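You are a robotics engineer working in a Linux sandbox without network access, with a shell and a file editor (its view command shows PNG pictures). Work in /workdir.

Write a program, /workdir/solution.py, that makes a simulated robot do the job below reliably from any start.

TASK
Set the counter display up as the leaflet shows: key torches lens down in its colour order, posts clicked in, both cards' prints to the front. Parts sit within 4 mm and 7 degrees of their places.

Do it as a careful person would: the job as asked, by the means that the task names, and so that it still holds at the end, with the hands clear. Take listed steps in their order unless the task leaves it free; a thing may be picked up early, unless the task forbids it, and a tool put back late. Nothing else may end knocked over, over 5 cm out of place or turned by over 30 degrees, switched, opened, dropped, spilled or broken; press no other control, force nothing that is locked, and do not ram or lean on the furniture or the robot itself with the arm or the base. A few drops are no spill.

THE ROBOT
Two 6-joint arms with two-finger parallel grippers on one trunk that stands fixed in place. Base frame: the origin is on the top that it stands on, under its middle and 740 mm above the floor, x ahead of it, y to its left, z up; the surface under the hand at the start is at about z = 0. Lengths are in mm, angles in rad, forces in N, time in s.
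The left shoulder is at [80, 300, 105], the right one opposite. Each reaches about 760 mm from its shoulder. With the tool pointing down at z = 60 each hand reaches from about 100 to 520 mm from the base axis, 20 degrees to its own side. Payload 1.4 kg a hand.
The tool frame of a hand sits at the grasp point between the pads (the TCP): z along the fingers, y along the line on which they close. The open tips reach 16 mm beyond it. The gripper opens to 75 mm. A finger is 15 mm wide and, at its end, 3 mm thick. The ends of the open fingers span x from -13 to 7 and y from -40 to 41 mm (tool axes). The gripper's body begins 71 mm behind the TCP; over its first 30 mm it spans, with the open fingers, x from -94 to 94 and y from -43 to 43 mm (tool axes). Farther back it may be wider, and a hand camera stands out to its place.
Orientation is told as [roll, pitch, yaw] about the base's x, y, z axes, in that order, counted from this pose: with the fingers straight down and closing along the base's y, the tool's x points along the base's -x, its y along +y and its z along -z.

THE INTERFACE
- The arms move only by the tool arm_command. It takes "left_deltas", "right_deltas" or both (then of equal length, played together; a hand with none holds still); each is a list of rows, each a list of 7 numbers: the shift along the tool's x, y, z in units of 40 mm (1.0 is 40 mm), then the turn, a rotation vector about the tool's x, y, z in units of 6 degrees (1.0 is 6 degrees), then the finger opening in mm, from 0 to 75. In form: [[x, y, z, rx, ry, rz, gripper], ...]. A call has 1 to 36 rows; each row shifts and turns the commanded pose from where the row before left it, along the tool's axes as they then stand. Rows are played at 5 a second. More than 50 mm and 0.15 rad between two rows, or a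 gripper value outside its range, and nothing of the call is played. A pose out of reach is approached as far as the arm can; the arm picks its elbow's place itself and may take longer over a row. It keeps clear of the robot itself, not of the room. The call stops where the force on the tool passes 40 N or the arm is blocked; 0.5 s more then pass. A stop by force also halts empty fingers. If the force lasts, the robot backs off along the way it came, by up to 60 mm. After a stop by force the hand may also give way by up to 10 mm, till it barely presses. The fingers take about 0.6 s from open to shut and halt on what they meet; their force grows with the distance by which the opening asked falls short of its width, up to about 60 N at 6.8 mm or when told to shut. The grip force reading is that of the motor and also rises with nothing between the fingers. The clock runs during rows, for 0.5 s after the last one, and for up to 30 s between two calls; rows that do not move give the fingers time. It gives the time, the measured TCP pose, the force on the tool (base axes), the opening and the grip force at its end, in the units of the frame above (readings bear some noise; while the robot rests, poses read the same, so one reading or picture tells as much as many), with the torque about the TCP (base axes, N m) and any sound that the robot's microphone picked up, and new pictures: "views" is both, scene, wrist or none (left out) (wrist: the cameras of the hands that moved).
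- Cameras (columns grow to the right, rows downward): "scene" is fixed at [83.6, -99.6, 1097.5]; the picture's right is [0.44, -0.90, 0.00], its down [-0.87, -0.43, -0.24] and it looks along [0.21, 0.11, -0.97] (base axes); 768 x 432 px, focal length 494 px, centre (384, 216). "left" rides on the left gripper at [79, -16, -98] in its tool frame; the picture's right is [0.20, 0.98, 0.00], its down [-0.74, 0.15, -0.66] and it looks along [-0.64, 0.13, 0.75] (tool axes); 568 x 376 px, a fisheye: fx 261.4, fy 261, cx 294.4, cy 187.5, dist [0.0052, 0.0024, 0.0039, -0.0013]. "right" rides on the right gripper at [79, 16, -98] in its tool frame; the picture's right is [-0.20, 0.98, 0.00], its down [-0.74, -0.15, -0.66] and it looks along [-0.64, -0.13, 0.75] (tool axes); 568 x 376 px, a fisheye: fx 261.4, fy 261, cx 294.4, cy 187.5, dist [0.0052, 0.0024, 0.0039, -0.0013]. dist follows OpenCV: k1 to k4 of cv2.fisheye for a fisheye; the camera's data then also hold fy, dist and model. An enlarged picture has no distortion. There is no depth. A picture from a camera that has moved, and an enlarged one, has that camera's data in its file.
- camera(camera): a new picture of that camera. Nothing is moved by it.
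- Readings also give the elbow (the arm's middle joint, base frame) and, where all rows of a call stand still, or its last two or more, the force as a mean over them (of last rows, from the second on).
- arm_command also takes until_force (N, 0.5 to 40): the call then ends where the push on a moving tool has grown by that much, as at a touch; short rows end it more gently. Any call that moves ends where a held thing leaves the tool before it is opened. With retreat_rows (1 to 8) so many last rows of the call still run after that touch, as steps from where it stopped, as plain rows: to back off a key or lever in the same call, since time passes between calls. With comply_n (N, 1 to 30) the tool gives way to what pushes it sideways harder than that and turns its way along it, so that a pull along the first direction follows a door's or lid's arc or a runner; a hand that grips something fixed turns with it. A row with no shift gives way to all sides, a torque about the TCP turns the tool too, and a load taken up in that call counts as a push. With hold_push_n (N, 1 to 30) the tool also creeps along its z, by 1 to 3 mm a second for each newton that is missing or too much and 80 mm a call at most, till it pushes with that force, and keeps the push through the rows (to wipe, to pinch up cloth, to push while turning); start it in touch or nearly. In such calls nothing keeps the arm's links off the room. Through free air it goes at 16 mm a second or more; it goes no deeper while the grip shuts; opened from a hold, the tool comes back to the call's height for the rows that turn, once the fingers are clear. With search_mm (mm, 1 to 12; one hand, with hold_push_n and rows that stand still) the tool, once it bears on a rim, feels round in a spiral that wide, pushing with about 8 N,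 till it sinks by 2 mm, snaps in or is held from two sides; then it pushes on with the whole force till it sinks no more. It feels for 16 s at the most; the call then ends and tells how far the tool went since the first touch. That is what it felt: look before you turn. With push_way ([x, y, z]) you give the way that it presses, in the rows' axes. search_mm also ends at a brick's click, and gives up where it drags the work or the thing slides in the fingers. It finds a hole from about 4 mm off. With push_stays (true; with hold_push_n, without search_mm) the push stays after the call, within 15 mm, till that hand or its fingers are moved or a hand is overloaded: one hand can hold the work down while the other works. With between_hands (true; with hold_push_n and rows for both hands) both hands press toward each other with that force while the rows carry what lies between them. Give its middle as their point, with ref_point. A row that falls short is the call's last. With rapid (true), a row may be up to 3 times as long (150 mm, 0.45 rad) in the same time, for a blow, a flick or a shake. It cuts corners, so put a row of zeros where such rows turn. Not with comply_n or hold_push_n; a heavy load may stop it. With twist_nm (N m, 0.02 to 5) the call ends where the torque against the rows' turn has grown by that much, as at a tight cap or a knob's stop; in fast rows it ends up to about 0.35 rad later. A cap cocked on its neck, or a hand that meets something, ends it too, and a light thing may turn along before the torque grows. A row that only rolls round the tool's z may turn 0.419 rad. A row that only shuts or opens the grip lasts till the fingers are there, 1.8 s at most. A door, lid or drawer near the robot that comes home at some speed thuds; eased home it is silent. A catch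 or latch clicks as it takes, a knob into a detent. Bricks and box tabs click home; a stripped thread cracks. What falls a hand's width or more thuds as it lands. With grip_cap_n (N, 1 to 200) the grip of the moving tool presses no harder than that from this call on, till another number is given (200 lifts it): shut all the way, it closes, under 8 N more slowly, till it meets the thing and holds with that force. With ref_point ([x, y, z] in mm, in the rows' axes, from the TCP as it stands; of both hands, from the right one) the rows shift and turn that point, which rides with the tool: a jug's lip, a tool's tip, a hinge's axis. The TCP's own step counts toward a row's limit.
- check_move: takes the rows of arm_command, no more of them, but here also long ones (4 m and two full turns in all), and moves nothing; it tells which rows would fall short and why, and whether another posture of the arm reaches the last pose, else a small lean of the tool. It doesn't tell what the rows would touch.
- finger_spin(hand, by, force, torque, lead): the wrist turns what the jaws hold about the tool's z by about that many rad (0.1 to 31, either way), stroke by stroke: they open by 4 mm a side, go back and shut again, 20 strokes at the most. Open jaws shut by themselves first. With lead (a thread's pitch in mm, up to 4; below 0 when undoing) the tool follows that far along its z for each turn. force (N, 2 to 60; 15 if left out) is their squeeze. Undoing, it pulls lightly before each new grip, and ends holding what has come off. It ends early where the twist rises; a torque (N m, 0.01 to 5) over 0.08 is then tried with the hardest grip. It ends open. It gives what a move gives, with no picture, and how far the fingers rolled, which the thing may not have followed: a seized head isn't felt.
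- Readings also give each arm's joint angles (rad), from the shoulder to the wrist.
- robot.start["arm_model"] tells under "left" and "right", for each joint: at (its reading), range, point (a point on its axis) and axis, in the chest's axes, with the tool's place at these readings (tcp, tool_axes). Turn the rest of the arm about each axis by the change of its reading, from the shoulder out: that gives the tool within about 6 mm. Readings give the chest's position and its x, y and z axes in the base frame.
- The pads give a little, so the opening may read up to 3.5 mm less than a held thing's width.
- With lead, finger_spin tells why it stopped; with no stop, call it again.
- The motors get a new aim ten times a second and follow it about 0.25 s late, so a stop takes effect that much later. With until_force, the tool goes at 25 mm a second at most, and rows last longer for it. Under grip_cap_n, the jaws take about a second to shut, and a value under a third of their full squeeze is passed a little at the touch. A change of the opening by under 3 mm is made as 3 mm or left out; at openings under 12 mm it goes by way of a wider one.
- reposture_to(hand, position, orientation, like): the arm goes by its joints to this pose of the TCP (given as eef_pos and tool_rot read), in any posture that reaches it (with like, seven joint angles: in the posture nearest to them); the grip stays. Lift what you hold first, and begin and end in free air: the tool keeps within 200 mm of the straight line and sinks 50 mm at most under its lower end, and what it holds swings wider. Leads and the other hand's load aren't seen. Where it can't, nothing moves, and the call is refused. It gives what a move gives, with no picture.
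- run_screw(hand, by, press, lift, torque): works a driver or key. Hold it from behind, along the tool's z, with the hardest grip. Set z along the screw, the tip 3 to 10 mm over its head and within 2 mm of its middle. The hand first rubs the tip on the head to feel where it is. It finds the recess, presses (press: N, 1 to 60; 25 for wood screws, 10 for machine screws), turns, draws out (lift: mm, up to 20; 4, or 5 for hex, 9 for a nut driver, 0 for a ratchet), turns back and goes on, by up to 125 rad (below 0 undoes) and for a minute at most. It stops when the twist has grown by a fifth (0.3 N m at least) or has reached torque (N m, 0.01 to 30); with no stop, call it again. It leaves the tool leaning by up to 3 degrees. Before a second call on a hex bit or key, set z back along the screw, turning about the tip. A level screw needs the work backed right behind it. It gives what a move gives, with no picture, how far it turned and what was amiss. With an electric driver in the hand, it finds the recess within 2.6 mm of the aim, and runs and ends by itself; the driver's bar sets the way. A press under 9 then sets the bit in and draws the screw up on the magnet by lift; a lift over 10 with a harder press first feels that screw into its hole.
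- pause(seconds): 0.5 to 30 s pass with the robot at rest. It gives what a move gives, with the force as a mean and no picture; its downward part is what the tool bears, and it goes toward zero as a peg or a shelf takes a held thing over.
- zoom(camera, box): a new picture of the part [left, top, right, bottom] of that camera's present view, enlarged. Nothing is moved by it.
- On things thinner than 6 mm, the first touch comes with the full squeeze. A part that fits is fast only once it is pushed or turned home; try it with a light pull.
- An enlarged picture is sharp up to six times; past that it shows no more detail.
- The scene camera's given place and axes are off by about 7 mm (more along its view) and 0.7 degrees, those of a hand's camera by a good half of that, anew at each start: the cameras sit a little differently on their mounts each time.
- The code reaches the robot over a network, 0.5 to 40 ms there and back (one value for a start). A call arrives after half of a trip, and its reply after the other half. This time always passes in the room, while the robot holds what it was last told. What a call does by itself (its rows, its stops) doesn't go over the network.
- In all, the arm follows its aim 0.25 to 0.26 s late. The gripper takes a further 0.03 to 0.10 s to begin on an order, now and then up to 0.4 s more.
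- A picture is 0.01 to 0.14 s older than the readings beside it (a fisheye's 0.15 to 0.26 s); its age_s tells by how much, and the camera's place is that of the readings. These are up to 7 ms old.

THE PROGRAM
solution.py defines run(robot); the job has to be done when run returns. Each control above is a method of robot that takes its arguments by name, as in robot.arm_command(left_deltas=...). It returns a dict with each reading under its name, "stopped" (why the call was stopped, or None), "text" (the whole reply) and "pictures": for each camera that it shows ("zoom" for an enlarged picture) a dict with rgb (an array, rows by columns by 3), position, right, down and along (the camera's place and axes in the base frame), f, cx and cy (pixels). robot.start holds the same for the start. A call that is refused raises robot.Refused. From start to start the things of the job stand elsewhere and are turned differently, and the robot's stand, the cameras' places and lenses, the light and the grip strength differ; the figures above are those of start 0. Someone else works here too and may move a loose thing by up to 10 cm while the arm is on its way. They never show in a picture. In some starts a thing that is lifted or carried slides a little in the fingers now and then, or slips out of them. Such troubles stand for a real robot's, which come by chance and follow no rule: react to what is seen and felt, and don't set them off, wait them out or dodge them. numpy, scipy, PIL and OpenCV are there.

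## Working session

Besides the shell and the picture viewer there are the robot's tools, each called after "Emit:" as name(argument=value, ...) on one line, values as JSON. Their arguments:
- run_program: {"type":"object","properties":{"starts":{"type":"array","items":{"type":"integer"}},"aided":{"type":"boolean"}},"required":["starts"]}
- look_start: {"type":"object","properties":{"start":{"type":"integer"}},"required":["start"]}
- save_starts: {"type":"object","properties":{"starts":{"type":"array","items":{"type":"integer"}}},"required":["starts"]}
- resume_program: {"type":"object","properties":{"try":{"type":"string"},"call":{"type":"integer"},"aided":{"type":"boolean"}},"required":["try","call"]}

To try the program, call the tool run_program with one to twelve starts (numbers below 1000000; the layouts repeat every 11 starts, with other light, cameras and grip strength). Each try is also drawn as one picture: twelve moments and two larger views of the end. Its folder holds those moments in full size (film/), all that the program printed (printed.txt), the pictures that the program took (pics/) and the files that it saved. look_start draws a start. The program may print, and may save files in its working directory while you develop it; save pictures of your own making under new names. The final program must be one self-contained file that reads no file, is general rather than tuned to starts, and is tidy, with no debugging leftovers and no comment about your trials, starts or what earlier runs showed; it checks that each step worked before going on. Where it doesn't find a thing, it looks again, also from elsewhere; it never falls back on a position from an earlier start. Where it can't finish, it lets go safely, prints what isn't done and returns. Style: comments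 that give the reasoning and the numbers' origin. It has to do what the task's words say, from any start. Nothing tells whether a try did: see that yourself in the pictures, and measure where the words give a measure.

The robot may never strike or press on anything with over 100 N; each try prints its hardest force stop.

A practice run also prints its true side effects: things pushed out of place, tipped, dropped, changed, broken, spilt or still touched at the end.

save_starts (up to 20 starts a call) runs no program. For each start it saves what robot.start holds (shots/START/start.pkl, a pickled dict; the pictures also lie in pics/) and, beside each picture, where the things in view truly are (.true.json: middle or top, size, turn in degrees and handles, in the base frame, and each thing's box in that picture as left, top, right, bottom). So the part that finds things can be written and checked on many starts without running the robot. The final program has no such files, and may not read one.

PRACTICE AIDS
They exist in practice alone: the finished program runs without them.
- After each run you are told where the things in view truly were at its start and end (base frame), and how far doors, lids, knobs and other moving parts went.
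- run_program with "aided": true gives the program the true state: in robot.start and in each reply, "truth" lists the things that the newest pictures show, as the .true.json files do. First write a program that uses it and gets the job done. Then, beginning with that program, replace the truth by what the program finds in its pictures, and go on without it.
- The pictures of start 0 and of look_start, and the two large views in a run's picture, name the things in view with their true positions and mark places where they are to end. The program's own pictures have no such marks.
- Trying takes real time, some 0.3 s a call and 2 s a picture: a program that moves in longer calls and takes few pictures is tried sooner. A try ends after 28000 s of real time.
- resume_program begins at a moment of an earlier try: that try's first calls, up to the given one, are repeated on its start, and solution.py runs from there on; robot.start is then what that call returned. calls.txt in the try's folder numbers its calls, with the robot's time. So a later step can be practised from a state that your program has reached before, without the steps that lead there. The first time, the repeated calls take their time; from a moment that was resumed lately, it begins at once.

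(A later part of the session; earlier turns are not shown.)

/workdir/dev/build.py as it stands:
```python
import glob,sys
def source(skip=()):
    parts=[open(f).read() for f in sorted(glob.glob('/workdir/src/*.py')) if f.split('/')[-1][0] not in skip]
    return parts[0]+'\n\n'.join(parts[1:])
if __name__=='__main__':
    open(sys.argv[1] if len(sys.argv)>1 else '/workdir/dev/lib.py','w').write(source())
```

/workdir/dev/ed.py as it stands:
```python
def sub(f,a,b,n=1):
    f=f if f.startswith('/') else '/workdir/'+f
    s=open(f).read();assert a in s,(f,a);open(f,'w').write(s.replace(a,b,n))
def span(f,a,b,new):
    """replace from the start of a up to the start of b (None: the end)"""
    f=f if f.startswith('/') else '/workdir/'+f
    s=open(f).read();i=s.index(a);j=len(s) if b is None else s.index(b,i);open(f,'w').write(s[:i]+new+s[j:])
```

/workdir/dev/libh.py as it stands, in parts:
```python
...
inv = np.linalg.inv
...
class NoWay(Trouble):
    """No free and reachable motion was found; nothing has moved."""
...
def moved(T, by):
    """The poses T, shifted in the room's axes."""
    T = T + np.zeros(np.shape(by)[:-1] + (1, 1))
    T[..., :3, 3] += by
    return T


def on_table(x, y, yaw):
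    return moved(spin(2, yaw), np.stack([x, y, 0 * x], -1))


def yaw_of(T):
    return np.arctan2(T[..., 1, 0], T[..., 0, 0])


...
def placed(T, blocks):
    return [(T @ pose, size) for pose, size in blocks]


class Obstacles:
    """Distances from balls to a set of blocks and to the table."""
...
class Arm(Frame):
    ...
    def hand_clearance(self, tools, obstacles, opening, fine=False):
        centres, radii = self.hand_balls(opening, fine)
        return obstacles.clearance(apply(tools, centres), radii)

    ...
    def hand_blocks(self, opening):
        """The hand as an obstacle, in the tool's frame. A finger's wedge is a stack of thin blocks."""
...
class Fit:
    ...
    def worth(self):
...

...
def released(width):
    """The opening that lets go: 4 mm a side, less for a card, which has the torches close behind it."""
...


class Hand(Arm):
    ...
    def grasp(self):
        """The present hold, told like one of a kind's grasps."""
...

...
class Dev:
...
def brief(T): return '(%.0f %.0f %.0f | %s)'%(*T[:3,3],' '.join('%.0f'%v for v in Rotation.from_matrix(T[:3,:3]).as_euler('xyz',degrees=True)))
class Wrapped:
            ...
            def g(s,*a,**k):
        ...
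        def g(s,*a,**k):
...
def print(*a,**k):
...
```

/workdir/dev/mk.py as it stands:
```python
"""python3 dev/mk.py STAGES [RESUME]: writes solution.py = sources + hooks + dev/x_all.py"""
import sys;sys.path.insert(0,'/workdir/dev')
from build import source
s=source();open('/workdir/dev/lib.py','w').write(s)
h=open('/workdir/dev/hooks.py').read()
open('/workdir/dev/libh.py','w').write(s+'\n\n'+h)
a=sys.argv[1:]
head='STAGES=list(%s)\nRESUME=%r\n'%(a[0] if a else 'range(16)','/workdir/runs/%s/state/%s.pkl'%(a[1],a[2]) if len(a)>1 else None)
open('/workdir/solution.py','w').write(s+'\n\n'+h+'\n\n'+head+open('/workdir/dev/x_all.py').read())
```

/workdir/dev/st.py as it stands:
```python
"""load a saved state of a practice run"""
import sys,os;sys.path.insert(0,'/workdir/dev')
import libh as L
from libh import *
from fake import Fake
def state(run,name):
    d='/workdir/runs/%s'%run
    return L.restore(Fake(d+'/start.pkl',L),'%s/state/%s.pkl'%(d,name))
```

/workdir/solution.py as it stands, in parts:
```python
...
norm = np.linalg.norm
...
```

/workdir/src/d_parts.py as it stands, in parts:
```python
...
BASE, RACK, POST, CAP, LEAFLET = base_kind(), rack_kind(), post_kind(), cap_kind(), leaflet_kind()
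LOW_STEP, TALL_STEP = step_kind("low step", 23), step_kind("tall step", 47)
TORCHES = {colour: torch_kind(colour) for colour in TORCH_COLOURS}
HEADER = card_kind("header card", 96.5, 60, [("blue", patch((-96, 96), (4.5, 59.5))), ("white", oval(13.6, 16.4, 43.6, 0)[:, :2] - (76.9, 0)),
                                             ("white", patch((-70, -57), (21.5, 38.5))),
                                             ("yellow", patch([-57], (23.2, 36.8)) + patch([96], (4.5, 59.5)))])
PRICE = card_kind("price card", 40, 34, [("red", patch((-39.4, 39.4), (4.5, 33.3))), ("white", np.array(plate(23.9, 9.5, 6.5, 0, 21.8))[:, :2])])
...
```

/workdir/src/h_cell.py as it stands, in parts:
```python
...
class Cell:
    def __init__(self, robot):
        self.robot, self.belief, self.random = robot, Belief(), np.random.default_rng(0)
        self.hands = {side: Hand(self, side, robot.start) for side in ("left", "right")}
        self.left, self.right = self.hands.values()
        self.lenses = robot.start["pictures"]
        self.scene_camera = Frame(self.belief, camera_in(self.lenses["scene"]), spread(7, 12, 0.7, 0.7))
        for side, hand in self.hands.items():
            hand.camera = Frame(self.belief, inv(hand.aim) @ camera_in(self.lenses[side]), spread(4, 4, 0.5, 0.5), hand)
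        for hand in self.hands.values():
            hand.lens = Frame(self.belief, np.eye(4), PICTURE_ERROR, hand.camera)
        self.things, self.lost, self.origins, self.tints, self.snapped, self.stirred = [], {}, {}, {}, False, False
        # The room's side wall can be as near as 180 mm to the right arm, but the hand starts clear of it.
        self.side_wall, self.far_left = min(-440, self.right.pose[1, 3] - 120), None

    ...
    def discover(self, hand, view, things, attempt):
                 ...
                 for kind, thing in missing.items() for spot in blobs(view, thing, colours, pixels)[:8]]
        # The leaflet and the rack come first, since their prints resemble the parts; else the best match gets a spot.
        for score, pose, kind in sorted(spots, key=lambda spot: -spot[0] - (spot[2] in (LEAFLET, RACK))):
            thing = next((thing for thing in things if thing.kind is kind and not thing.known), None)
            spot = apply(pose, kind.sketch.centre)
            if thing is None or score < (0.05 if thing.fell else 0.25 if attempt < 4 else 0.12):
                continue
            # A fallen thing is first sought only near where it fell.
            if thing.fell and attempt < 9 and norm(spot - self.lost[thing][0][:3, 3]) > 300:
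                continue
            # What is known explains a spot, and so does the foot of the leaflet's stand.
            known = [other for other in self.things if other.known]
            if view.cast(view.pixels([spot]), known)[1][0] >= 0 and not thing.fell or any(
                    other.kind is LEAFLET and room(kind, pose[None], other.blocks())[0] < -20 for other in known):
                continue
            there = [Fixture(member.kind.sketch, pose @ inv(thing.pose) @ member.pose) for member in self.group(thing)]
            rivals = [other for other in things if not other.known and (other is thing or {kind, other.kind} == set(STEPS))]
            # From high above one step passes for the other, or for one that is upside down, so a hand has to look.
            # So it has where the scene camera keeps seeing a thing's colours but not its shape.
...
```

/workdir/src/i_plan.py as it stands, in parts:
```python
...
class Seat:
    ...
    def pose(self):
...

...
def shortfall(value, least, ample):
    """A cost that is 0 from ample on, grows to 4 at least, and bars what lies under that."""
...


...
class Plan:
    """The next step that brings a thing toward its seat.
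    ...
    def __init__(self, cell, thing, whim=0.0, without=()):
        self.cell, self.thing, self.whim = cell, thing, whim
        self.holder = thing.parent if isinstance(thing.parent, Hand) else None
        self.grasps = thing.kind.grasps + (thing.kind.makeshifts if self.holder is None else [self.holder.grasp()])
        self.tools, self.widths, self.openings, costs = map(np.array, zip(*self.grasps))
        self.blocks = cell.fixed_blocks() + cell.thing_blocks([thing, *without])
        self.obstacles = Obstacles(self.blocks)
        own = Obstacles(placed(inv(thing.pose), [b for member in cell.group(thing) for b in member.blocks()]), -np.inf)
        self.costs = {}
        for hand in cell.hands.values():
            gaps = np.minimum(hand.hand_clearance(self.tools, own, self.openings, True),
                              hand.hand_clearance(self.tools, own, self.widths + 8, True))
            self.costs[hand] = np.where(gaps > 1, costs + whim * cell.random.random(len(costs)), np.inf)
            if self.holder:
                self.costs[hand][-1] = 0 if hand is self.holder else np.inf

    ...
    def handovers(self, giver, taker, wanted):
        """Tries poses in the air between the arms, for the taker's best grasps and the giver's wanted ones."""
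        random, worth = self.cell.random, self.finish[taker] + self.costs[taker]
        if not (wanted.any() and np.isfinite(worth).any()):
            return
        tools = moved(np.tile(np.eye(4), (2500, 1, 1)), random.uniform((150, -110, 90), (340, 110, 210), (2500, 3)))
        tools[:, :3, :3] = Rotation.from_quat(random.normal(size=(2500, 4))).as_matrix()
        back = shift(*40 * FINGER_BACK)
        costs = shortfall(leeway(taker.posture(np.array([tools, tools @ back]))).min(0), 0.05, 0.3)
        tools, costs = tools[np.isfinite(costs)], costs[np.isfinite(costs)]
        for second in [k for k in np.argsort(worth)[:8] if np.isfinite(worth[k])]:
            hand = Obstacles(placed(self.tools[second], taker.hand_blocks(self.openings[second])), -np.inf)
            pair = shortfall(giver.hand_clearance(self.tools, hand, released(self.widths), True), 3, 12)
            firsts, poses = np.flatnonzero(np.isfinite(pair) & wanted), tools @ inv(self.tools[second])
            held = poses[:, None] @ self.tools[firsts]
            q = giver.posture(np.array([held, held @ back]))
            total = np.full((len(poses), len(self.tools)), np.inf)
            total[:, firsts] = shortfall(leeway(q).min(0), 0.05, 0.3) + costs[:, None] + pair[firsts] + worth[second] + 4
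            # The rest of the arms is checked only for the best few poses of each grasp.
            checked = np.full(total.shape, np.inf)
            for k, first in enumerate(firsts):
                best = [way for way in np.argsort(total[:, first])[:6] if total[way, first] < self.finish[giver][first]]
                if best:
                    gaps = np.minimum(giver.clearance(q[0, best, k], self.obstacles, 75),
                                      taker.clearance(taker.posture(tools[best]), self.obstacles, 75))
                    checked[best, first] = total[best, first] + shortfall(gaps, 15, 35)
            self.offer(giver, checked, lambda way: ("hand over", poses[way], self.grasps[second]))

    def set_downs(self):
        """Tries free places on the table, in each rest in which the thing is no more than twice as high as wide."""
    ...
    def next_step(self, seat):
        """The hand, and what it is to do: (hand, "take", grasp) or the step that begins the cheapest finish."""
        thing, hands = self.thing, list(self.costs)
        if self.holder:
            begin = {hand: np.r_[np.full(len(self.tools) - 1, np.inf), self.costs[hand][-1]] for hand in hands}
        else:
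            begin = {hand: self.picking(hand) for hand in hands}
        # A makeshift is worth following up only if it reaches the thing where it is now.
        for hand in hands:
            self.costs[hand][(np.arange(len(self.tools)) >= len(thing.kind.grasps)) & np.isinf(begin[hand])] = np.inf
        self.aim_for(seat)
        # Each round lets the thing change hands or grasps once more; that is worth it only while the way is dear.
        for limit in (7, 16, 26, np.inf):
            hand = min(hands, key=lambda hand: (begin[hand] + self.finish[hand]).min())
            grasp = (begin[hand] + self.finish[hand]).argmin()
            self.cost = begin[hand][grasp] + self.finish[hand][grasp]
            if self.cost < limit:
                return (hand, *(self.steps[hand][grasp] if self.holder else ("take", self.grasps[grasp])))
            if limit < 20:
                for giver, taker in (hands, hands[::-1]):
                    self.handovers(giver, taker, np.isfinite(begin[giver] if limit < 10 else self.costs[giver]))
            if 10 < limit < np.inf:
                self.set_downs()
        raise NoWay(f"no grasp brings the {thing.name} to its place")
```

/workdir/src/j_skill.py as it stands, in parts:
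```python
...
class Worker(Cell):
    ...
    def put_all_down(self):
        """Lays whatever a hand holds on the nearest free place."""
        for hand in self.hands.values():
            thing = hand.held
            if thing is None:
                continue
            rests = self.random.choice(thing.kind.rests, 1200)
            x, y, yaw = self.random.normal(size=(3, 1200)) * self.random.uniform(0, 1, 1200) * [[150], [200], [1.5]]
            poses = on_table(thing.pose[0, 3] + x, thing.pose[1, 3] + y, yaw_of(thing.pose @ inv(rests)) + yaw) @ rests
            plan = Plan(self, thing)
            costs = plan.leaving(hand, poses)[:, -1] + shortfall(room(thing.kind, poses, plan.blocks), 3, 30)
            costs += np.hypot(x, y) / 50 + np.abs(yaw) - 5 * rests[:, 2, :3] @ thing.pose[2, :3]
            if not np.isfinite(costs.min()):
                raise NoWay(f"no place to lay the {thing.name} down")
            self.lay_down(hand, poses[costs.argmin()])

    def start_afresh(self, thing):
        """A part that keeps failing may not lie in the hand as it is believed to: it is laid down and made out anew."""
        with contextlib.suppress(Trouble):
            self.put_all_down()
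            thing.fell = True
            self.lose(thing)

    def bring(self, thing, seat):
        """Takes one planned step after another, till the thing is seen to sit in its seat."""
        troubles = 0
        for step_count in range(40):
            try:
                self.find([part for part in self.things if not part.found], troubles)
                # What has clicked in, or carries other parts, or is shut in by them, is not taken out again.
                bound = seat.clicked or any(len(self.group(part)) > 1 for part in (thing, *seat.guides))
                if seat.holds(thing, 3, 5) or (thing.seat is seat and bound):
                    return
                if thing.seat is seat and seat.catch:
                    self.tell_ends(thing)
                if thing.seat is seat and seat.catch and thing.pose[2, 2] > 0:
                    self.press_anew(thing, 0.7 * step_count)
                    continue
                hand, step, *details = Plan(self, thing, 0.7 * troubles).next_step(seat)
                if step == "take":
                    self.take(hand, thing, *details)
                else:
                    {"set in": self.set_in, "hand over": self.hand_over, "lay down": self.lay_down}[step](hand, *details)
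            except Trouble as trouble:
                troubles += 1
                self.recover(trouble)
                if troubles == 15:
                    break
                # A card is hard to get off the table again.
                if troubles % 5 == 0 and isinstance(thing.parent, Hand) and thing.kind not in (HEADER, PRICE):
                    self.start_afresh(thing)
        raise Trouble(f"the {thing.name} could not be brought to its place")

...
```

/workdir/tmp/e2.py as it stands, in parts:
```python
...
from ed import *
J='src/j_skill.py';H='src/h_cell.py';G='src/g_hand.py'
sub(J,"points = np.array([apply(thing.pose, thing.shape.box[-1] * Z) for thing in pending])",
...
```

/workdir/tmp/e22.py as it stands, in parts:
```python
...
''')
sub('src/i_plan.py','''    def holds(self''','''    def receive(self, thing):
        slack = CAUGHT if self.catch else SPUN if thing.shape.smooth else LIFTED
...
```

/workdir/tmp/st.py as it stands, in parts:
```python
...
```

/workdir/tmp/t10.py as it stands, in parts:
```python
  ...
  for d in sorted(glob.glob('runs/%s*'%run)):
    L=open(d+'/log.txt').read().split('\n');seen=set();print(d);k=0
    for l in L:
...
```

```bash
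cd /workdir; python3 - <<'E'
import sys;sys.path.insert(0,'dev')
from ed import *
sub('src/i_plan.py','''        self.grasps = thing.kind.grasps + (thing.kind.makeshifts if self.holder is None else [self.holder.grasp()])
''','''        # A fallen thing may have been taken so oddly that the other hand needs one of the better makeshifts too.
        self.usual = thing.kind.grasps + [grasp for grasp in thing.kind.makeshifts if thing.fell and grasp[3] < 5]
        self.grasps = self.usual + (thing.kind.makeshifts if self.holder is None else [self.holder.grasp()])
''')
sub('src/i_plan.py','''np.arange(len(self.tools)) >= len(thing.kind.grasps))''','''np.arange(len(self.tools)) >= len(self.usual))''')
sub('src/i_plan.py','''        thing, hands = self.thing, list(self.costs)
''','''        hands = list(self.costs)
''')
sub('src/i_plan.py','''raise NoWay(f"no grasp brings the {thing.name} to its place")''','''raise NoWay(f"no grasp brings the {self.thing.name} to its place")''')
sub('src/i_plan.py','''            if limit < 20:
                for giver, taker in (hands, hands[::-1]):
                    self.handovers(giver, taker, np.isfinite(begin[giver] if limit < 10 else self.costs[giver]))
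            if 10 < limit < np.inf:
                self.set_downs()
''','''            if limit < np.inf:
                for giver, taker in (hands, hands[::-1]):
                    self.handovers(giver, taker, np.isfinite(self.costs[giver] if limit == 16 else begin[giver]))
                if limit > 7:
                    self.set_downs()
''')
sub('src/i_plan.py','''        for second in [k for k in np.argsort(worth)[:8] if np.isfinite(worth[k])]:
            hand = Obstacles(placed(self.tools[second], taker.hand_blocks(self.openings[second])), -np.inf)
            pair = shortfall(giver.hand_clearance(self.tools, hand, released(self.widths), True), 3, 12)
            firsts, poses = np.flatnonzero(np.isfinite(pair) & wanted), tools @ inv(self.tools[second])
''','''
        def pairs():
            for second in np.argsort(worth)[:np.isfinite(worth).sum()]:
                hand = Obstacles(placed(self.tools[second], taker.hand_blocks(self.openings[second])), -np.inf)
                pair = shortfall(giver.hand_clearance(self.tools[wanted], hand, released(self.widths[wanted]), True), 3, 12)
                if np.isfinite(pair).any():
                    yield second, np.flatnonzero(wanted)[np.isfinite(pair)], pair[np.isfinite(pair)]

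        for second, firsts, pair in itertools.islice(pairs(), 8):
            poses = tools @ inv(self.tools[second])
''')
sub('src/i_plan.py','''+ costs[:, None] + pair[firsts] + worth[second] + 4''','''+ costs[:, None] + pair + worth[second] + 4''')
sub('src/j_skill.py','''            poses = on_table(thing.pose[0, 3] + x, thing.pose[1, 3] + y, yaw_of(thing.pose @ inv(rests)) + yaw) @ rests
''','''            # If the fingertips reach beyond its underside, it has to drop the last few mm.
            drops = self.random.choice((0, 0, 0, 5, 12), 1200)
            poses = on_table(thing.pose[0, 3] + x, thing.pose[1, 3] + y, yaw_of(thing.pose @ inv(rests)) + yaw) @ rests
            poses = moved(poses, np.outer(drops, Z))
''')
sub('src/j_skill.py','''costs += np.hypot(x, y) / 50 + np.abs(yaw) - 5 *''','''costs += np.hypot(x, y) / 50 + np.abs(yaw) + 3 * drops - 5 *''')
E
python3 dev/mk.py >/dev/null; cat > tmp/t11.py <<'E'
import sys;sys.path.insert(0,'dev')
from st import *
Dev.quiet=True
c=state('041_start32',637)
t=c.price;seat=c.places[15][0];h=t.parent
for k in range(3):
  t0=time.time();p=Plan(c,t)
  try: r=p.next_step(seat);print(r[0].side,r[1],brief(r[3][0]) if r[1]=='hand over' else '',p.cost,time.time()-t0)
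  except NoWay as e: print(e)
for K in (POST,PRICE,HEADER,CAP,LOW_STEP,TALL_STEP,TORCHES['red']): print(K.name,len(K.grasps),len(K.makeshifts),sum(g[3]<5 for g in K.makeshifts))
c.lay_down=lambda hand,pose: print('lay',brief(pose));c.put_all_down()
E
python3 tmp/t11.py; echo; for r in 033 034 035 036 037 038; do echo "run $r: $(ls -d runs/${r}_* | wc -l) starts"; grep -H "has left the\|DROP" runs/${r}_*/log.txt | sed 's/runs\///; s/\/log.txt//' | cut -c1-100 | head -14; done
```

```text
right hand over (46 0 20 | 180 -78 180) 12.034808163265307 1.6551122665405273
right hand over (46 0 20 | 180 -78 180) 12.034808163265307 1.7334513664245605
right hand over (46 0 20 | 180 -78 180) 12.034808163265307 1.6254756450653076
post 112 560 104
price card 62 376 32
header card 62 376 32
cap 108 36 0
low step 252 576 152
tall step 252 576 152
red torch 190 432 144
lay (298 -501 14 | -90 0 -66)

run 033: 11 starts
033_start75:[131 c295 675s] DROP header card (292 -68 184 | 1 -1 -95)
033_start75:[131 c296 676s] < set_in TROUBLE the header card has left the left hand
033_start75:[131 c296 676s] SAY the header card has left the left hand; trying again
033_start75:[157 c371 920s] DROP price card (466 -65 33 | 0 -0 -70)
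033_start75:[157 c372 921s] < take TROUBLE the price card has left the right hand
033_start75:[157 c372 921s] SAY the price card has left the right hand; trying again
033_start76:[187 c387 844s] DROP header card (469 -355 147 | 1 2 -61)
033_start76:[187 c388 845s] < set_in TROUBLE the header card has left the right hand
033_start76:[187 c388 845s] SAY the header card has left the right hand; trying again
033_start76:[527 c848 2046s] DROP price card (399 -453 58 | -0 2 -71)
033_start76:[527 c849 2046s] < set_in TROUBLE the price card has left the right hand
033_start76:[527 c849 2046s] SAY the price card has left the right hand; trying again
033_start77:[97 c226 500s] DROP header card (406 -147 125 | 0 2 -31)
033_start77:[97 c227 500s] < set_in TROUBLE the header card has left the right hand
run 034: 12 starts
run 035: 8 starts
run 036: 11 starts
036_start130:[88 c159 422s] < set_in TROUBLE the tall step has left the right hand
036_start130:[88 c159 422s] SAY the tall step has left the right hand; trying again
036_start130:[96 c176 446s] < set_in TROUBLE the tall step has left the right hand
036_start130:[96 c176 446s] SAY the tall step has left the right hand; trying again
run 037: 11 starts
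037_start134:[189 c522 942s] < hand_over TROUBLE the purple torch has left the left hand
037_start134:[189 c522 942s] SAY the purple torch has left the left hand; trying again
037_start135:[161 c396 775s] < hand_over TROUBLE the yellow torch has left the left hand
037_start135:[161 c396 775s] SAY the yellow torch has left the left hand; trying again
037_start137:[156 c378 714s] < hand_over TROUBLE the red torch has left the left hand
037_start137:[156 c378 714s] SAY the red torch has left the left hand; trying again
037_start137:[183 c465 855s] < set_in TROUBLE the yellow torch has left the right hand
037_start137:[183 c465 855s] SAY the yellow torch has left the right hand; trying again
037_start137:[229 c607 1122s] < set_in TROUBLE the purple torch has left the right hand
037_start137:[229 c607 1122s] SAY the purple torch has left the right hand; trying again
037_start138:[145 c372 651s] < take TROUBLE the red torch has left the left hand
037_start138:[145 c372 651s] SAY the red torch has left the left hand; trying again
037_start138:[188 c496 840s] < take TROUBLE the green torch has left the left hand
037_start138:[188 c496 840s] SAY the green torch has left the left hand; trying again
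run 038: 12 starts
038_start143:[119 c272 574s] < hand_over TROUBLE the red torch has left the left hand
038_start143:[119 c272 574s] SAY the red torch has left the left hand; trying again
038_start147:[65 c121 356s] < set_in TROUBLE the low step has left the left hand
038_start147:[65 c121 356s] SAY the low step has left the left hand; trying again
038_start148:[81 c161 430s] < take TROUBLE the tall step has left the right hand
038_start148:[81 c161 430s] SAY the tall step has left the right hand; trying again
038_start150:[147 c364 751s] < take TROUBLE the red torch has left the left hand
038_start150:[147 c364 751s] SAY the red torch has left the left hand; trying again
038_start153:[144 c278 674s] < hand_over TROUBLE the purple torch has left the left hand
038_start153:[144 c278 674s] SAY the purple torch has left the left hand; trying again
```

```bash
cd /workdir; python3 - <<'E'
import sys;sys.path.insert(0,'dev')
from ed import *
sub('src/j_skill.py','''        """A part that keeps failing may not lie in the hand as it is believed to: it is laid down and made out anew."""
        with contextlib.suppress(Trouble):
''','''        """A part that keeps failing may not lie in the hand as it is believed to: it is laid down and made out anew.
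        One that can't be taken where it fell may not be there at all, so it is sought elsewhere first."""
        if thing.parent is None:
            self.mirages.append(thing.centre)
        with contextlib.suppress(Trouble):
''')
sub('src/j_skill.py','''                if troubles % 5 == 0 and isinstance(thing.parent, Hand) and thing.kind not in (HEADER, PRICE):
''','''                held, lying = isinstance(thing.parent, Hand), thing.found and thing.parent is None
                if troubles % 5 == 0 and (held and thing.kind not in (HEADER, PRICE) or lying and thing.fell):
''')
sub('src/h_cell.py','''        self.things, self.lost, self.origins, self.tints, self.snapped, self.stirred = [], {}, {}, {}, False, False
''','''        self.things, self.lost, self.mirages, self.origins, self.tints = [], {}, [], {}, {}
        self.snapped = self.stirred = False
''')
sub('src/h_cell.py','''            if thing.fell and attempt < 9 and norm(spot - self.lost[thing][0][:3, 3]) > 300:
                continue
''','''            if thing.fell and attempt < 9 and (norm(spot - self.lost[thing][0][:3, 3]) > 300
                                               or any(norm(spot - mirage) < 50 for mirage in self.mirages)):
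                continue
''')
E
grep -n "def lying\|lying(" src/*.py | head -3; sed -i 's/held, lying = isinstance/held, loose = isinstance/; s/or lying and thing.fell/or loose and thing.fell/' src/j_skill.py
python3 dev/mk.py >/dev/null; python3 dev/build.py solution.py; python3 -c "import runpy;runpy.run_path('solution.py')"; wc solution.py; head -30 solution.py; rm -rf keep/src_w16a; cp -r src keep/src_w16a; cp solution.py keep/clean_w16a.py; df -h /workdir | tail -1
```

```text
src/d_parts.py:72:def lying(shape, *turns):
src/d_parts.py:88:        self.slants = lying(shape, *slants)
src/d_parts.py:141:    return Kind(name, shape, blocks, lying(shape, np.eye(4), *ON_SIDES, turn(x=np.pi)), grasps, 35, BOTH_WAYS, makeshifts=makeshifts)
  2806  20332 158647 solution.py
"""Sets up the counter display of key torches with two soft, loosely calibrated arms.

The seats leave about 2 mm of play, while the arms and cameras are off by 5 to 15 mm. So the program keeps one
joint belief about the errors of the arms, the cameras and every part, and corrects it by fitting the parts' known
shapes to the edges in enlarged pictures. What counts in the end is always a picture that shows a part and its seat
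together.

The job: find all things, read the colour order off the leaflet, bring the base to where an arm reaches all its
seats, and fill the seats in the leaflet's order. For each part the next step (take, hand over, lay down, set in) is
planned anew from where the part is now believed to be, so the same code also mends a slip or a part that was moved.
Lengths are in mm, angles in rad, forces in N.
"""
import contextlib
import itertools
import time

import cv2
import numpy as np
from scipy import ndimage
from scipy.linalg import block_diag
from scipy.optimize import linprog
from scipy.sparse.csgraph import dijkstra
from scipy.spatial import ConvexHull
from scipy.spatial.transform import Rotation

# ----------------------------------------------------------------------------
# Poses (4 x 4 matrices; mm and rad) and solids
# ----------------------------------------------------------------------------
DEG = np.pi / 180
X, Y, Z = np.eye(3)
/dev/vda        252G   51G   31G  63% /
```

Emit:
run_program(starts=[160,161,162,163,164,165,166,167,168,169,170], aided=false)

```text
start 160: the program ran to its end; ended at 1339 s after 918 calls; force stops 0; side effects: none; picture: runs/042_start160/film.png
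truly, at the start (base frame, mm): display base middle [358.0, -270.0, 15.0], turned 164.0 degrees; low step middle [138.0, -498.0, 12.0], turned 130.0 degrees; key torch middle [369.0, -13.0, 11.0], turned 83.0 degrees; key torch middle [281.0, -110.0, 11.0], turned 71.0 degrees; key torch middle [408.0, 148.0, 11.0], turned 96.0 degrees; key torch middle [225.0, 41.0, 11.0], turned 81.0 degrees; tall step middle [349.0, -521.0, 24.0], turned 68.0 degrees; key torch middle [264.0, -33.0, 11.0], turned 84.0 degrees; key torch middle [468.0, 13.0, 11.0], turned 98.0 degrees; key torch middle [337.0, 68.0, 11.0], turned 74.0 degrees; key torch middle [385.0, -118.0, 11.0], turned 102.0 degrees; post cap middle [129.0, -225.0, 8.0], turned 156.0 degrees; post cap middle [383.0, 246.0, 8.0], turned 77.0 degrees; header card middle [539.0, -538.0, 36.0], turned -103.0 degrees; price card middle [489.0, -526.0, 23.0], turned -103.0 degrees; display post middle [512.0, -429.0, 84.0], turned -103.0 degrees
truly, at the end (base frame, mm): display base middle [347.0, -296.0, 15.0], turned -168.0 degrees; low step middle [342.0, -268.0, 22.0], turned -168.0 degrees; key torch middle [329.0, -322.0, 74.0], turned -169.0 degrees; key torch middle [281.0, -333.0, 74.0], turned -169.0 degrees; key torch middle [319.0, -273.0, 50.0], turned -169.0 degrees; key torch middle [272.0, -283.0, 50.0], turned -175.0 degrees; tall step middle [351.0, -317.0, 34.0], turned -168.0 degrees; key torch middle [422.0, -302.0, 74.0], turned -169.0 degrees; key torch middle [375.0, -312.0, 74.0], turned -169.0 degrees; key torch middle [412.0, -253.0, 50.0], turned -169.0 degrees; key torch middle [365.0, -263.0, 50.0], turned -169.0 degrees; post cap middle [457.0, -333.0, 165.0], turned 12.0 degrees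; post cap middle [261.0, -374.0, 165.0], turned 11.0 degrees; header card middle [360.0, -354.0, 125.0], turned -168.0 degrees; price card middle [335.0, -234.0, 27.0], turned -168.0 degrees; display post middle [457.0, -333.0, 88.0], turned -168.0 degrees
the yellow torch has left the right hand; trying again
the yellow torch is not where it was; trying again
the right arm stopped short: out of reach; trying again
no free way for the right arm; trying again
The display is set up.

start 161: the program ran to its end; ended at 1124 s after 821 calls; force stops 0; side effects: none; picture: runs/042_start161/film.png
truly, at the start (base frame, mm): display base middle [270.0, -238.0, 15.0], turned -92.0 degrees; low step middle [29.0, -484.0, 12.0], turned -54.0 degrees; key torch middle [421.0, -8.0, 11.0], turned 89.0 degrees; key torch middle [123.0, -103.0, 11.0], turned 96.0 degrees; key torch middle [422.0, 186.0, 11.0], turned 89.0 degrees; key torch middle [127.0, 22.0, 11.0], turned 112.0 degrees; tall step middle [275.0, -489.0, 24.0], turned -68.0 degrees; key torch middle [240.0, 1.0, 11.0], turned 89.0 degrees; key torch middle [328.0, 139.0, 11.0], turned 46.0 degrees; key torch middle [165.0, 196.0, 11.0], turned 96.0 degrees; key torch middle [327.0, -55.0, 11.0], turned 54.0 degrees; post cap middle [437.0, 74.0, 8.0], turned 68.0 degrees; post cap middle [451.0, -163.0, 8.0], turned 35.0 degrees; header card middle [480.0, -438.0, 36.0], turned -116.0 degrees; price card middle [434.0, -415.0, 23.0], turned -116.0 degrees; display post middle [477.0, -325.0, 84.0], turned -116.0 degrees
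truly, at the end (base frame, mm): display base middle [314.0, -266.0, 15.0], turned -29.0 degrees; low step middle [299.0, -292.0, 22.0], turned -29.0 degrees; key torch middle [345.0, -260.0, 74.0], turned -29.0 degrees; key torch middle [278.0, -280.0, 50.0], turned -30.0 degrees; key torch middle [321.0, -303.0, 50.0], turned -30.0 degrees; key torch middle [304.0, -236.0, 74.0], turned -30.0 degrees; tall step middle [324.0, -248.0, 34.0], turned -29.0 degrees; key torch middle [261.0, -213.0, 74.0], turned -29.0 degrees; key torch middle [362.0, -326.0, 50.0], turned -30.0 degrees; key torch middle [236.0, -257.0, 50.0], turned -30.0 degrees; key torch middle [388.0, -283.0, 74.0], turned -30.0 degrees; post cap middle [430.0, -263.0, 165.0], turned -29.0 degrees; post cap middle [254.0, -167.0, 165.0], turned 150.0 degrees; header card middle [342.0, -214.0, 125.0], turned -29.0 degrees; price card middle [284.0, -322.0, 27.0], turned -29.0 degrees; display post middle [254.0, -166.0, 88.0], turned -29.0 degrees
The display is set up.

start 162: the program ran to its end; ended at 1289 s after 826 calls; force stops 0; side effects: none; picture: runs/042_start162/film.png
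truly, at the start (base frame, mm): display base middle [288.0, -79.0, 15.0], turned 169.0 degrees; low step middle [171.0, -371.0, 12.0], turned -87.0 degrees; key torch middle [361.0, 180.0, 11.0], turned 81.0 degrees; key torch middle [122.0, 70.0, 11.0], turned 46.0 degrees; key torch middle [324.0, 327.0, 11.0], turned 65.0 degrees; key torch middle [163.0, 242.0, 11.0], turned 75.0 degrees; tall step middle [244.0, -401.0, 24.0], turned 88.0 degrees; key torch middle [229.0, 96.0, 11.0], turned 97.0 degrees; key torch middle [443.0, 155.0, 11.0], turned 82.0 degrees; key torch middle [226.0, 346.0, 11.0], turned 59.0 degrees; key torch middle [318.0, 58.0, 11.0], turned 95.0 degrees; post cap middle [384.0, 255.0, 8.0], turned 169.0 degrees; post cap middle [426.0, 62.0, 8.0], turned 149.0 degrees; header card middle [421.0, -399.0, 36.0], turned -114.0 degrees; price card middle [373.0, -378.0, 23.0], turned -114.0 degrees; display post middle [414.0, -286.0, 84.0], turned -114.0 degrees
truly, at the end (base frame, mm): display base middle [353.0, -149.0, 15.0], turned -135.0 degrees; low step middle [333.0, -129.0, 22.0], turned 45.0 degrees; key torch middle [351.0, -181.0, 74.0], turned -135.0 degrees; key torch middle [350.0, -112.0, 50.0], turned -134.0 degrees; key torch middle [317.0, -146.0, 50.0], turned -135.0 degrees; key torch middle [282.0, -180.0, 50.0], turned -135.0 degrees; tall step middle [368.0, -164.0, 34.0], turned -135.0 degrees; key torch middle [419.0, -112.0, 74.0], turned -139.0 degrees; key torch middle [385.0, -146.0, 74.0], turned -135.0 degrees; key torch middle [384.0, -77.0, 50.0], turned -135.0 degrees; key torch middle [317.0, -216.0, 74.0], turned -136.0 degrees; post cap middle [325.0, -262.0, 165.0], turned -135.0 degrees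; post cap middle [465.0, -119.0, 165.0], turned 45.0 degrees; header card middle [395.0, -190.0, 125.0], turned -135.0 degrees; price card middle [309.0, -104.0, 27.0], turned -135.0 degrees; display post middle [466.0, -119.0, 88.0], turned -135.0 degrees
the left arm stopped short: out of reach; trying again
no free way for the right arm; trying again
The display is set up.

start 163: the program ran to its end; ended at 1267 s after 906 calls; force stops 0; side effects: none; picture: runs/042_start163/film.png
truly, at the start (base frame, mm): display base middle [385.0, 217.0, 15.0], turned -85.0 degrees; low step middle [140.0, 146.0, 12.0], turned -152.0 degrees; key torch middle [380.0, 482.0, 11.0], turned 66.0 degrees; key torch middle [240.0, 392.0, 11.0], turned 104.0 degrees; key torch middle [409.0, 624.0, 11.0], turned 107.0 degrees; key torch middle [277.0, 543.0, 11.0], turned 80.0 degrees; tall step middle [239.0, -143.0, 24.0], turned -40.0 degrees; key torch middle [238.0, 472.0, 11.0], turned 96.0 degrees; key torch middle [380.0, 548.0, 11.0], turned 79.0 degrees; key torch middle [309.0, 652.0, 11.0], turned 91.0 degrees; key torch middle [363.0, 409.0, 11.0], turned 86.0 degrees; post cap middle [209.0, 313.0, 8.0], turned 92.0 degrees; post cap middle [220.0, 607.0, 8.0], turned 128.0 degrees; header card middle [521.0, -47.0, 36.0], turned -70.0 degrees; price card middle [472.0, -65.0, 23.0], turned -70.0 degrees; display post middle [437.0, 29.0, 84.0], turned -70.0 degrees
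truly, at the end (base frame, mm): display base middle [247.0, -62.0, 15.0], turned -91.0 degrees; low step middle [218.0, -62.0, 22.0], turned 89.0 degrees; key torch middle [266.0, -86.0, 74.0], turned -92.0 degrees; key torch middle [265.0, -134.0, 74.0], turned -92.0 degrees; key torch middle [217.0, -85.0, 50.0], turned -92.0 degrees; key torch middle [268.0, -38.0, 74.0], turned -92.0 degrees; tall step middle [267.0, -62.0, 34.0], turned 89.0 degrees; key torch middle [268.0, 10.0, 74.0], turned -93.0 degrees; key torch middle [217.0, -133.0, 50.0], turned -92.0 degrees; key torch middle [219.0, 11.0, 50.0], turned -92.0 degrees; key torch middle [218.0, -37.0, 50.0], turned -92.0 degrees; post cap middle [308.0, 36.0, 165.0], turned -91.0 degrees; post cap middle [304.0, -163.0, 165.0], turned 89.0 degrees; header card middle [306.0, -63.0, 125.0], turned -91.0 degrees; price card middle [184.0, -60.0, 27.0], turned -91.0 degrees; display post middle [308.0, 36.0, 88.0], turned -91.0 degrees
the green torch has left the left hand; trying again
the header card does not go into its seat; trying again
The display is set up.

start 164: the program ran to its end; ended at 206 s after 130 calls; force stops 0; side effects: none; picture: runs/042_start164/film.png
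truly, at the start (base frame, mm): display base middle [340.0, -273.0, 15.0], turned 27.0 degrees; low step middle [80.0, -477.0, 12.0], turned 159.0 degrees; key torch middle [389.0, -13.0, 11.0], turned 79.0 degrees; key torch middle [265.0, -100.0, 11.0], turned 69.0 degrees; key torch middle [413.0, 156.0, 11.0], turned 100.0 degrees; key torch middle [287.0, 39.0, 11.0], turned 77.0 degrees; tall step middle [355.0, -537.0, 24.0], turned -116.0 degrees; key torch middle [269.0, -25.0, 11.0], turned 73.0 degrees; key torch middle [447.0, 64.0, 11.0], turned 77.0 degrees; key torch middle [280.0, 107.0, 11.0], turned 77.0 degrees; key torch middle [401.0, -106.0, 11.0], turned 89.0 degrees; post cap middle [151.0, 85.0, 8.0], turned 50.0 degrees; post cap middle [153.0, -76.0, 8.0], turned 133.0 degrees; header card middle [610.0, -525.0, 36.0], turned -109.0 degrees; price card middle [561.0, -508.0, 23.0], turned -109.0 degrees; display post middle [593.0, -414.0, 84.0], turned -109.0 degrees
truly, at the end (base frame, mm): display base middle [340.0, -273.0, 15.0], turned 27.0 degrees; low step middle [80.0, -477.0, 12.0], turned 159.0 degrees; key torch middle [389.0, -13.0, 11.0], turned 79.0 degrees; key torch middle [265.0, -100.0, 11.0], turned 69.0 degrees; key torch middle [413.0, 156.0, 11.0], turned 100.0 degrees; key torch middle [287.0, 39.0, 11.0], turned 77.0 degrees; tall step middle [355.0, -537.0, 24.0], turned -116.0 degrees; key torch middle [269.0, -25.0, 11.0], turned 73.0 degrees; key torch middle [447.0, 64.0, 11.0], turned 77.0 degrees; key torch middle [280.0, 107.0, 11.0], turned 77.0 degrees; key torch middle [401.0, -106.0, 11.0], turned 89.0 degrees; post cap middle [151.0, 85.0, 8.0], turned 50.0 degrees; post cap middle [153.0,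 -76.0, 8.0], turned 133.0 degrees; header card middle [610.0, -525.0, 36.0], turned -109.0 degrees; price card middle [561.0, -508.0, 23.0], turned -109.0 degrees; display post middle [593.0, -414.0, 84.0], turned -109.0 degrees
Stopped: not found: rack.
Not in place: all parts

start 165: the program ran to its end; ended at 1149 s after 854 calls; force stops 0; side effects: none; picture: runs/042_start165/film.png
truly, at the start (base frame, mm): display base middle [355.0, -84.0, 15.0], turned 93.0 degrees; low step middle [602.0, -240.0, 12.0], turned 94.0 degrees; key torch middle [373.0, 182.0, 11.0], turned 66.0 degrees; key torch middle [186.0, 28.0, 11.0], turned 61.0 degrees; key torch middle [480.0, 201.0, 11.0], turned 98.0 degrees; key torch middle [259.0, 244.0, 11.0], turned 87.0 degrees; tall step middle [206.0, -347.0, 24.0], turned -81.0 degrees; key torch middle [262.0, 103.0, 11.0], turned 89.0 degrees; key torch middle [394.0, 289.0, 11.0], turned 69.0 degrees; key torch middle [233.0, 332.0, 11.0], turned 88.0 degrees; key torch middle [408.0, 95.0, 11.0], turned 95.0 degrees; post cap middle [479.0, -34.0, 8.0], turned -23.0 degrees; post cap middle [181.0, 134.0, 8.0], turned -72.0 degrees; header card middle [466.0, -356.0, 36.0], turned -82.0 degrees; price card middle [415.0, -363.0, 23.0], turned -82.0 degrees; display post middle [401.0, -264.0, 84.0], turned -82.0 degrees
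truly, at the end (base frame, mm): display base middle [290.0, -94.0, 15.0], turned 18.0 degrees; low step middle [299.0, -122.0, 22.0], turned -162.0 degrees; key torch middle [307.0, -68.0, 74.0], turned 16.0 degrees; key torch middle [277.0, -129.0, 50.0], turned 17.0 degrees; key torch middle [323.0, -114.0, 50.0], turned 16.0 degrees; key torch middle [261.0, -83.0, 74.0], turned 17.0 degrees; tall step middle [284.0, -75.0, 34.0], turned 18.0 degrees; key torch middle [216.0, -97.0, 74.0], turned 16.0 degrees; key torch middle [369.0, -100.0, 50.0], turned 17.0 degrees; key torch middle [232.0, -144.0, 50.0], turned 17.0 degrees; key torch middle [353.0, -54.0, 74.0], turned 17.0 degrees; post cap middle [367.0, -8.0, 165.0], turned 17.0 degrees; post cap middle [177.0, -69.0, 165.0], turned 17.0 degrees; header card middle [273.0, -38.0, 125.0], turned 18.0 degrees; price card middle [310.0, -154.0, 27.0], turned 18.0 degrees; display post middle [177.0, -69.0, 88.0], turned 17.0 degrees
The display is set up.

start 166: the program ran to its end; ended at 1206 s after 853 calls; force stops 0; side effects: none; picture: runs/042_start166/film.png
truly, at the start (base frame, mm): display base middle [362.0, -108.0, 15.0], turned 4.0 degrees; low step middle [107.0, -107.0, 12.0], turned -86.0 degrees; key torch middle [478.0, 150.0, 11.0], turned 90.0 degrees; key torch middle [186.0, 78.0, 11.0], turned 93.0 degrees; key torch middle [406.0, 331.0, 11.0], turned 71.0 degrees; key torch middle [195.0, 231.0, 11.0], turned 60.0 degrees; tall step middle [220.0, -460.0, 24.0], turned -103.0 degrees; key torch middle [290.0, 183.0, 11.0], turned 69.0 degrees; key torch middle [414.0, 254.0, 11.0], turned 75.0 degrees; key torch middle [299.0, 342.0, 11.0],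 turned 35.0 degrees; key torch middle [485.0, 37.0, 11.0], turned 107.0 degrees; post cap middle [480.0, 284.0, 8.0], turned 47.0 degrees; post cap middle [311.0, 57.0, 8.0], turned -121.0 degrees; header card middle [586.0, -257.0, 36.0], turned -92.0 degrees; price card middle [534.0, -256.0, 23.0], turned -92.0 degrees; display post middle [537.0, -156.0, 84.0], turned -92.0 degrees
truly, at the end (base frame, mm): display base middle [327.0, -154.0, 15.0], turned 0.0 degrees; low step middle [327.0, -183.0, 22.0], turned 0.0 degrees; key torch middle [352.0, -133.0, 74.0], turned -2.0 degrees; key torch middle [303.0, -183.0, 50.0], turned -1.0 degrees; key torch middle [352.0, -183.0, 50.0], turned -1.0 degrees; key torch middle [304.0, -133.0, 74.0], turned -1.0 degrees; tall step middle [327.0, -133.0, 34.0], turned 0.0 degrees; key torch middle [256.0, -133.0, 74.0], turned -1.0 degrees; key torch middle [399.0, -183.0, 50.0], turned -1.0 degrees; key torch middle [256.0, -182.0, 50.0], turned -1.0 degrees; key torch middle [400.0, -133.0, 74.0], turned -2.0 degrees; post cap middle [428.0, -95.0, 165.0], turned -1.0 degrees; post cap middle [228.0, -95.0, 165.0], turned 180.0 degrees; header card middle [328.0, -95.0, 125.0], turned 0.0 degrees; price card middle [328.0, -218.0, 27.0], turned 0.0 degrees; display post middle [228.0, -95.0, 88.0], turned -1.0 degrees
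The display is set up.

start 167: the program ran to its end; ended at 1448 s after 1060 calls; force stops 0; side effects: none; picture: runs/042_start167/film.png
truly, at the start (base frame, mm): display base middle [269.0, -273.0, 15.0], turned -12.0 degrees; low step middle [99.0, -493.0, 12.0], turned -46.0 degrees; key torch middle [418.0, -14.0, 11.0], turned 77.0 degrees; key torch middle [280.0, -130.0, 11.0], turned 101.0 degrees; key torch middle [384.0, 110.0, 11.0], turned 71.0 degrees; key torch middle [254.0, 39.0, 11.0], turned 77.0 degrees; tall step middle [432.0, -525.0, 24.0], turned -66.0 degrees; key torch middle [157.0, -66.0, 11.0], turned 98.0 degrees; key torch middle [407.0, 47.0, 11.0], turned 81.0 degrees; key torch middle [206.0, 118.0, 11.0], turned 95.0 degrees; key torch middle [385.0, -117.0, 11.0], turned 108.0 degrees; post cap middle [301.0, 196.0, 8.0], turned 16.0 degrees; post cap middle [452.0, 111.0, 8.0], turned 66.0 degrees; header card middle [581.0, -475.0, 36.0], turned -93.0 degrees; price card middle [529.0, -472.0, 23.0], turned -93.0 degrees; display post middle [534.0, -372.0, 84.0], turned -93.0 degrees
truly, at the end (base frame, mm): display base middle [349.0, -290.0, 15.0], turned -3.0 degrees; low step middle [348.0, -319.0, 22.0], turned 177.0 degrees; key torch middle [375.0, -270.0, 74.0], turned -4.0 degrees; key torch middle [324.0, -317.0, 50.0], turned -4.0 degrees; key torch middle [372.0, -320.0, 50.0], turned -4.0 degrees; key torch middle [327.0, -267.0, 74.0], turned -5.0 degrees; tall step middle [351.0, -269.0, 34.0], turned -3.0 degrees; key torch middle [279.0, -264.0, 74.0], turned -3.0 degrees; key torch middle [420.0, -322.0, 50.0], turned -4.0 degrees; key torch middle [276.0, -314.0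, 50.0], turned -4.0 degrees; key torch middle [423.0, -273.0, 74.0], turned -4.0 degrees; post cap middle [452.0, -237.0, 165.0], turned -3.0 degrees; post cap middle [252.0, -226.0, 165.0], turned -3.0 degrees; header card middle [352.0, -231.0, 125.0], turned -3.0 degrees; price card middle [346.0, -353.0, 27.0], turned -3.0 degrees; display post middle [252.0, -226.0, 88.0], turned -4.0 degrees
the yellow torch has left the right hand; trying again
the purple torch has left the left hand; trying again
the post does not go into its seat; trying again
The display is set up.

start 168: the program ran to its end; ended at 1086 s after 777 calls; force stops 0; side effects: none; picture: runs/042_start168/film.png
truly, at the start (base frame, mm): display base middle [278.0, -273.0, 15.0], turned -54.0 degrees; low step middle [569.0, -508.0, 12.0], turned 91.0 degrees; key torch middle [384.0, -24.0, 11.0], turned 74.0 degrees; key torch middle [284.0, -87.0, 11.0], turned 84.0 degrees; key torch middle [469.0, 136.0, 11.0], turned 32.0 degrees; key torch middle [164.0, 26.0, 11.0], turned 69.0 degrees; tall step middle [171.0, -471.0, 24.0], turned -178.0 degrees; key torch middle [283.0, 18.0, 11.0], turned 61.0 degrees; key torch middle [469.0, -29.0, 11.0], turned 89.0 degrees; key torch middle [335.0, 132.0, 11.0], turned 47.0 degrees; key torch middle [406.0, -95.0, 11.0], turned 84.0 degrees; post cap middle [100.0, -105.0, 8.0], turned 120.0 degrees; post cap middle [483.0, -137.0, 8.0], turned -82.0 degrees; header card middle [463.0, -568.0, 36.0], turned -94.0 degrees; price card middle [411.0, -564.0, 23.0], turned -94.0 degrees; display post middle [418.0, -465.0, 84.0], turned -94.0 degrees
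truly, at the end (base frame, mm): display base middle [331.0, -271.0, 15.0], turned -14.0 degrees; low step middle [324.0, -298.0, 22.0], turned 166.0 degrees; key torch middle [360.0, -257.0, 74.0], turned -15.0 degrees; key torch middle [300.0, -293.0, 50.0], turned -16.0 degrees; key torch middle [347.0, -304.0, 50.0], turned -15.0 degrees; key torch middle [394.0, -316.0, 50.0], turned -14.0 degrees; tall step middle [337.0, -251.0, 34.0], turned 166.0 degrees; key torch middle [267.0, -233.0, 74.0], turned -16.0 degrees; key torch middle [314.0, -245.0, 74.0], turned -16.0 degrees; key torch middle [255.0, -281.0, 50.0], turned -15.0 degrees; key torch middle [406.0, -269.0, 74.0], turned -16.0 degrees; post cap middle [249.0, -189.0, 165.0], turned 165.0 degrees; post cap middle [443.0, -238.0, 165.0], turned 166.0 degrees; header card middle [346.0, -214.0, 125.0], turned -14.0 degrees; price card middle [316.0, -333.0, 27.0], turned -14.0 degrees; display post middle [249.0, -189.0, 88.0], turned -15.0 degrees
The display is set up.

start 169: the program ran to its end; ended at 1283 s after 874 calls; force stops 0; side effects: none; picture: runs/042_start169/film.png
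truly, at the start (base frame, mm): display base middle [182.0, 107.0, 15.0], turned 83.0 degrees; low step middle [261.0, -107.0, 12.0], turned -20.0 degrees; key torch middle [406.0, 386.0, 11.0], turned 75.0 degrees; key torch middle [382.0, 200.0, 11.0], turned 82.0 degrees; key torch middle [401.0, 516.0, 11.0], turned 63.0 degrees; key torch middle [194.0, 345.0, 11.0], turned 71.0 degrees; tall step middle [398.0, 60.0, 24.0], turned -158.0 degrees; key torch middle [287.0, 396.0, 11.0], turned 92.0 degrees; key torch middle [385.0, 448.0, 11.0], turned 81.0 degrees; key torch middle [206.0, 487.0, 11.0], turned 75.0 degrees; key torch middle [403.0, 316.0, 11.0], turned 59.0 degrees; post cap middle [572.0, 38.0, 8.0], turned 120.0 degrees; post cap middle [233.0, 570.0, 8.0], turned 64.0 degrees; header card middle [489.0, -168.0, 36.0], turned -90.0 degrees; price card middle [437.0, -169.0, 23.0], turned -90.0 degrees; display post middle [437.0, -69.0, 84.0], turned -90.0 degrees
truly, at the end (base frame, mm): display base middle [256.0, -154.0, 15.0], turned 11.0 degrees; low step middle [261.0, -182.0, 22.0], turned 11.0 degrees; key torch middle [275.0, -128.0, 74.0], turned 11.0 degrees; key torch middle [322.0, -119.0, 74.0], turned 11.0 degrees; key torch middle [284.0, -177.0, 50.0], turned 11.0 degrees; key torch middle [227.0, -138.0, 74.0], turned 11.0 degrees; tall step middle [251.0, -133.0, 34.0], turned -169.0 degrees; key torch middle [180.0, -147.0, 74.0], turned 11.0 degrees; key torch middle [331.0, -168.0, 50.0], turned 10.0 degrees; key torch middle [190.0, -195.0, 50.0], turned 11.0 degrees; key torch middle [237.0, -187.0, 50.0], turned 10.0 degrees; post cap middle [146.0, -115.0, 165.0], turned 11.0 degrees; post cap middle [342.0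, -77.0, 165.0], turned 12.0 degrees; header card middle [245.0, -96.0, 125.0], turned 11.0 degrees; price card middle [267.0, -215.0, 27.0], turned 11.0 degrees; display post middle [146.0, -116.0, 88.0], turned 11.0 degrees
The display is set up.

start 170: the program ran to its end; ended at 1349 s after 970 calls; force stops 0; side effects: none; picture: runs/042_start170/film.png
truly, at the start (base frame, mm): display base middle [261.0, -278.0, 15.0], turned -126.0 degrees; low step middle [145.0, -503.0, 12.0], turned -33.0 degrees; key torch middle [413.0, -17.0, 11.0], turned 75.0 degrees; key torch middle [303.0, -100.0, 11.0], turned 79.0 degrees; key torch middle [411.0, 154.0, 11.0], turned 48.0 degrees; key torch middle [285.0, 48.0, 11.0], turned 81.0 degrees; tall step middle [347.0, -541.0, 24.0], turned -97.0 degrees; key torch middle [291.0, -27.0, 11.0], turned 76.0 degrees; key torch middle [372.0, 81.0, 11.0], turned 79.0 degrees; key torch middle [187.0, 67.0, 11.0], turned 61.0 degrees; key torch middle [399.0, -101.0, 11.0], turned 74.0 degrees; post cap middle [440.0, -253.0, 8.0], turned -86.0 degrees; post cap middle [122.0, -89.0, 8.0], turned 95.0 degrees; header card middle [534.0, -541.0, 36.0], turned -61.0 degrees; price card middle [488.0, -566.0, 23.0], turned -61.0 degrees; display post middle [440.0, -478.0, 84.0], turned -61.0 degrees
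truly, at the end (base frame, mm): display base middle [321.0, -269.0, 15.0], turned -15.0 degrees; low step middle [314.0, -297.0, 22.0], turned 166.0 degrees; key torch middle [350.0, -256.0, 74.0], turned -16.0 degrees; key torch middle [291.0, -292.0, 50.0], turned -17.0 degrees; key torch middle [336.0, -304.0, 50.0], turned -16.0 degrees; key torch middle [304.0, -243.0, 74.0], turned -16.0 degrees; tall step middle [327.0, -249.0, 34.0], turned -15.0 degrees; key torch middle [257.0, -231.0, 74.0], turned -14.0 degrees; key torch middle [383.0, -316.0, 50.0], turned -15.0 degrees; key torch middle [244.0, -280.0, 50.0], turned -16.0 degrees; key torch middle [396.0, -267.0, 74.0], turned -16.0 degrees; post cap middle [433.0, -238.0, 165.0], turned -15.0 degrees; post cap middle [239.0, -187.0, 165.0], turned 163.0 degrees; header card middle [336.0, -212.0, 125.0], turned -15.0 degrees; price card middle [305.0, -330.0, 27.0], turned -15.0 degrees; display post middle [240.0, -187.0, 88.0], turned -15.0 degrees
the post does not go into its seat; trying again
The display is set up.
```

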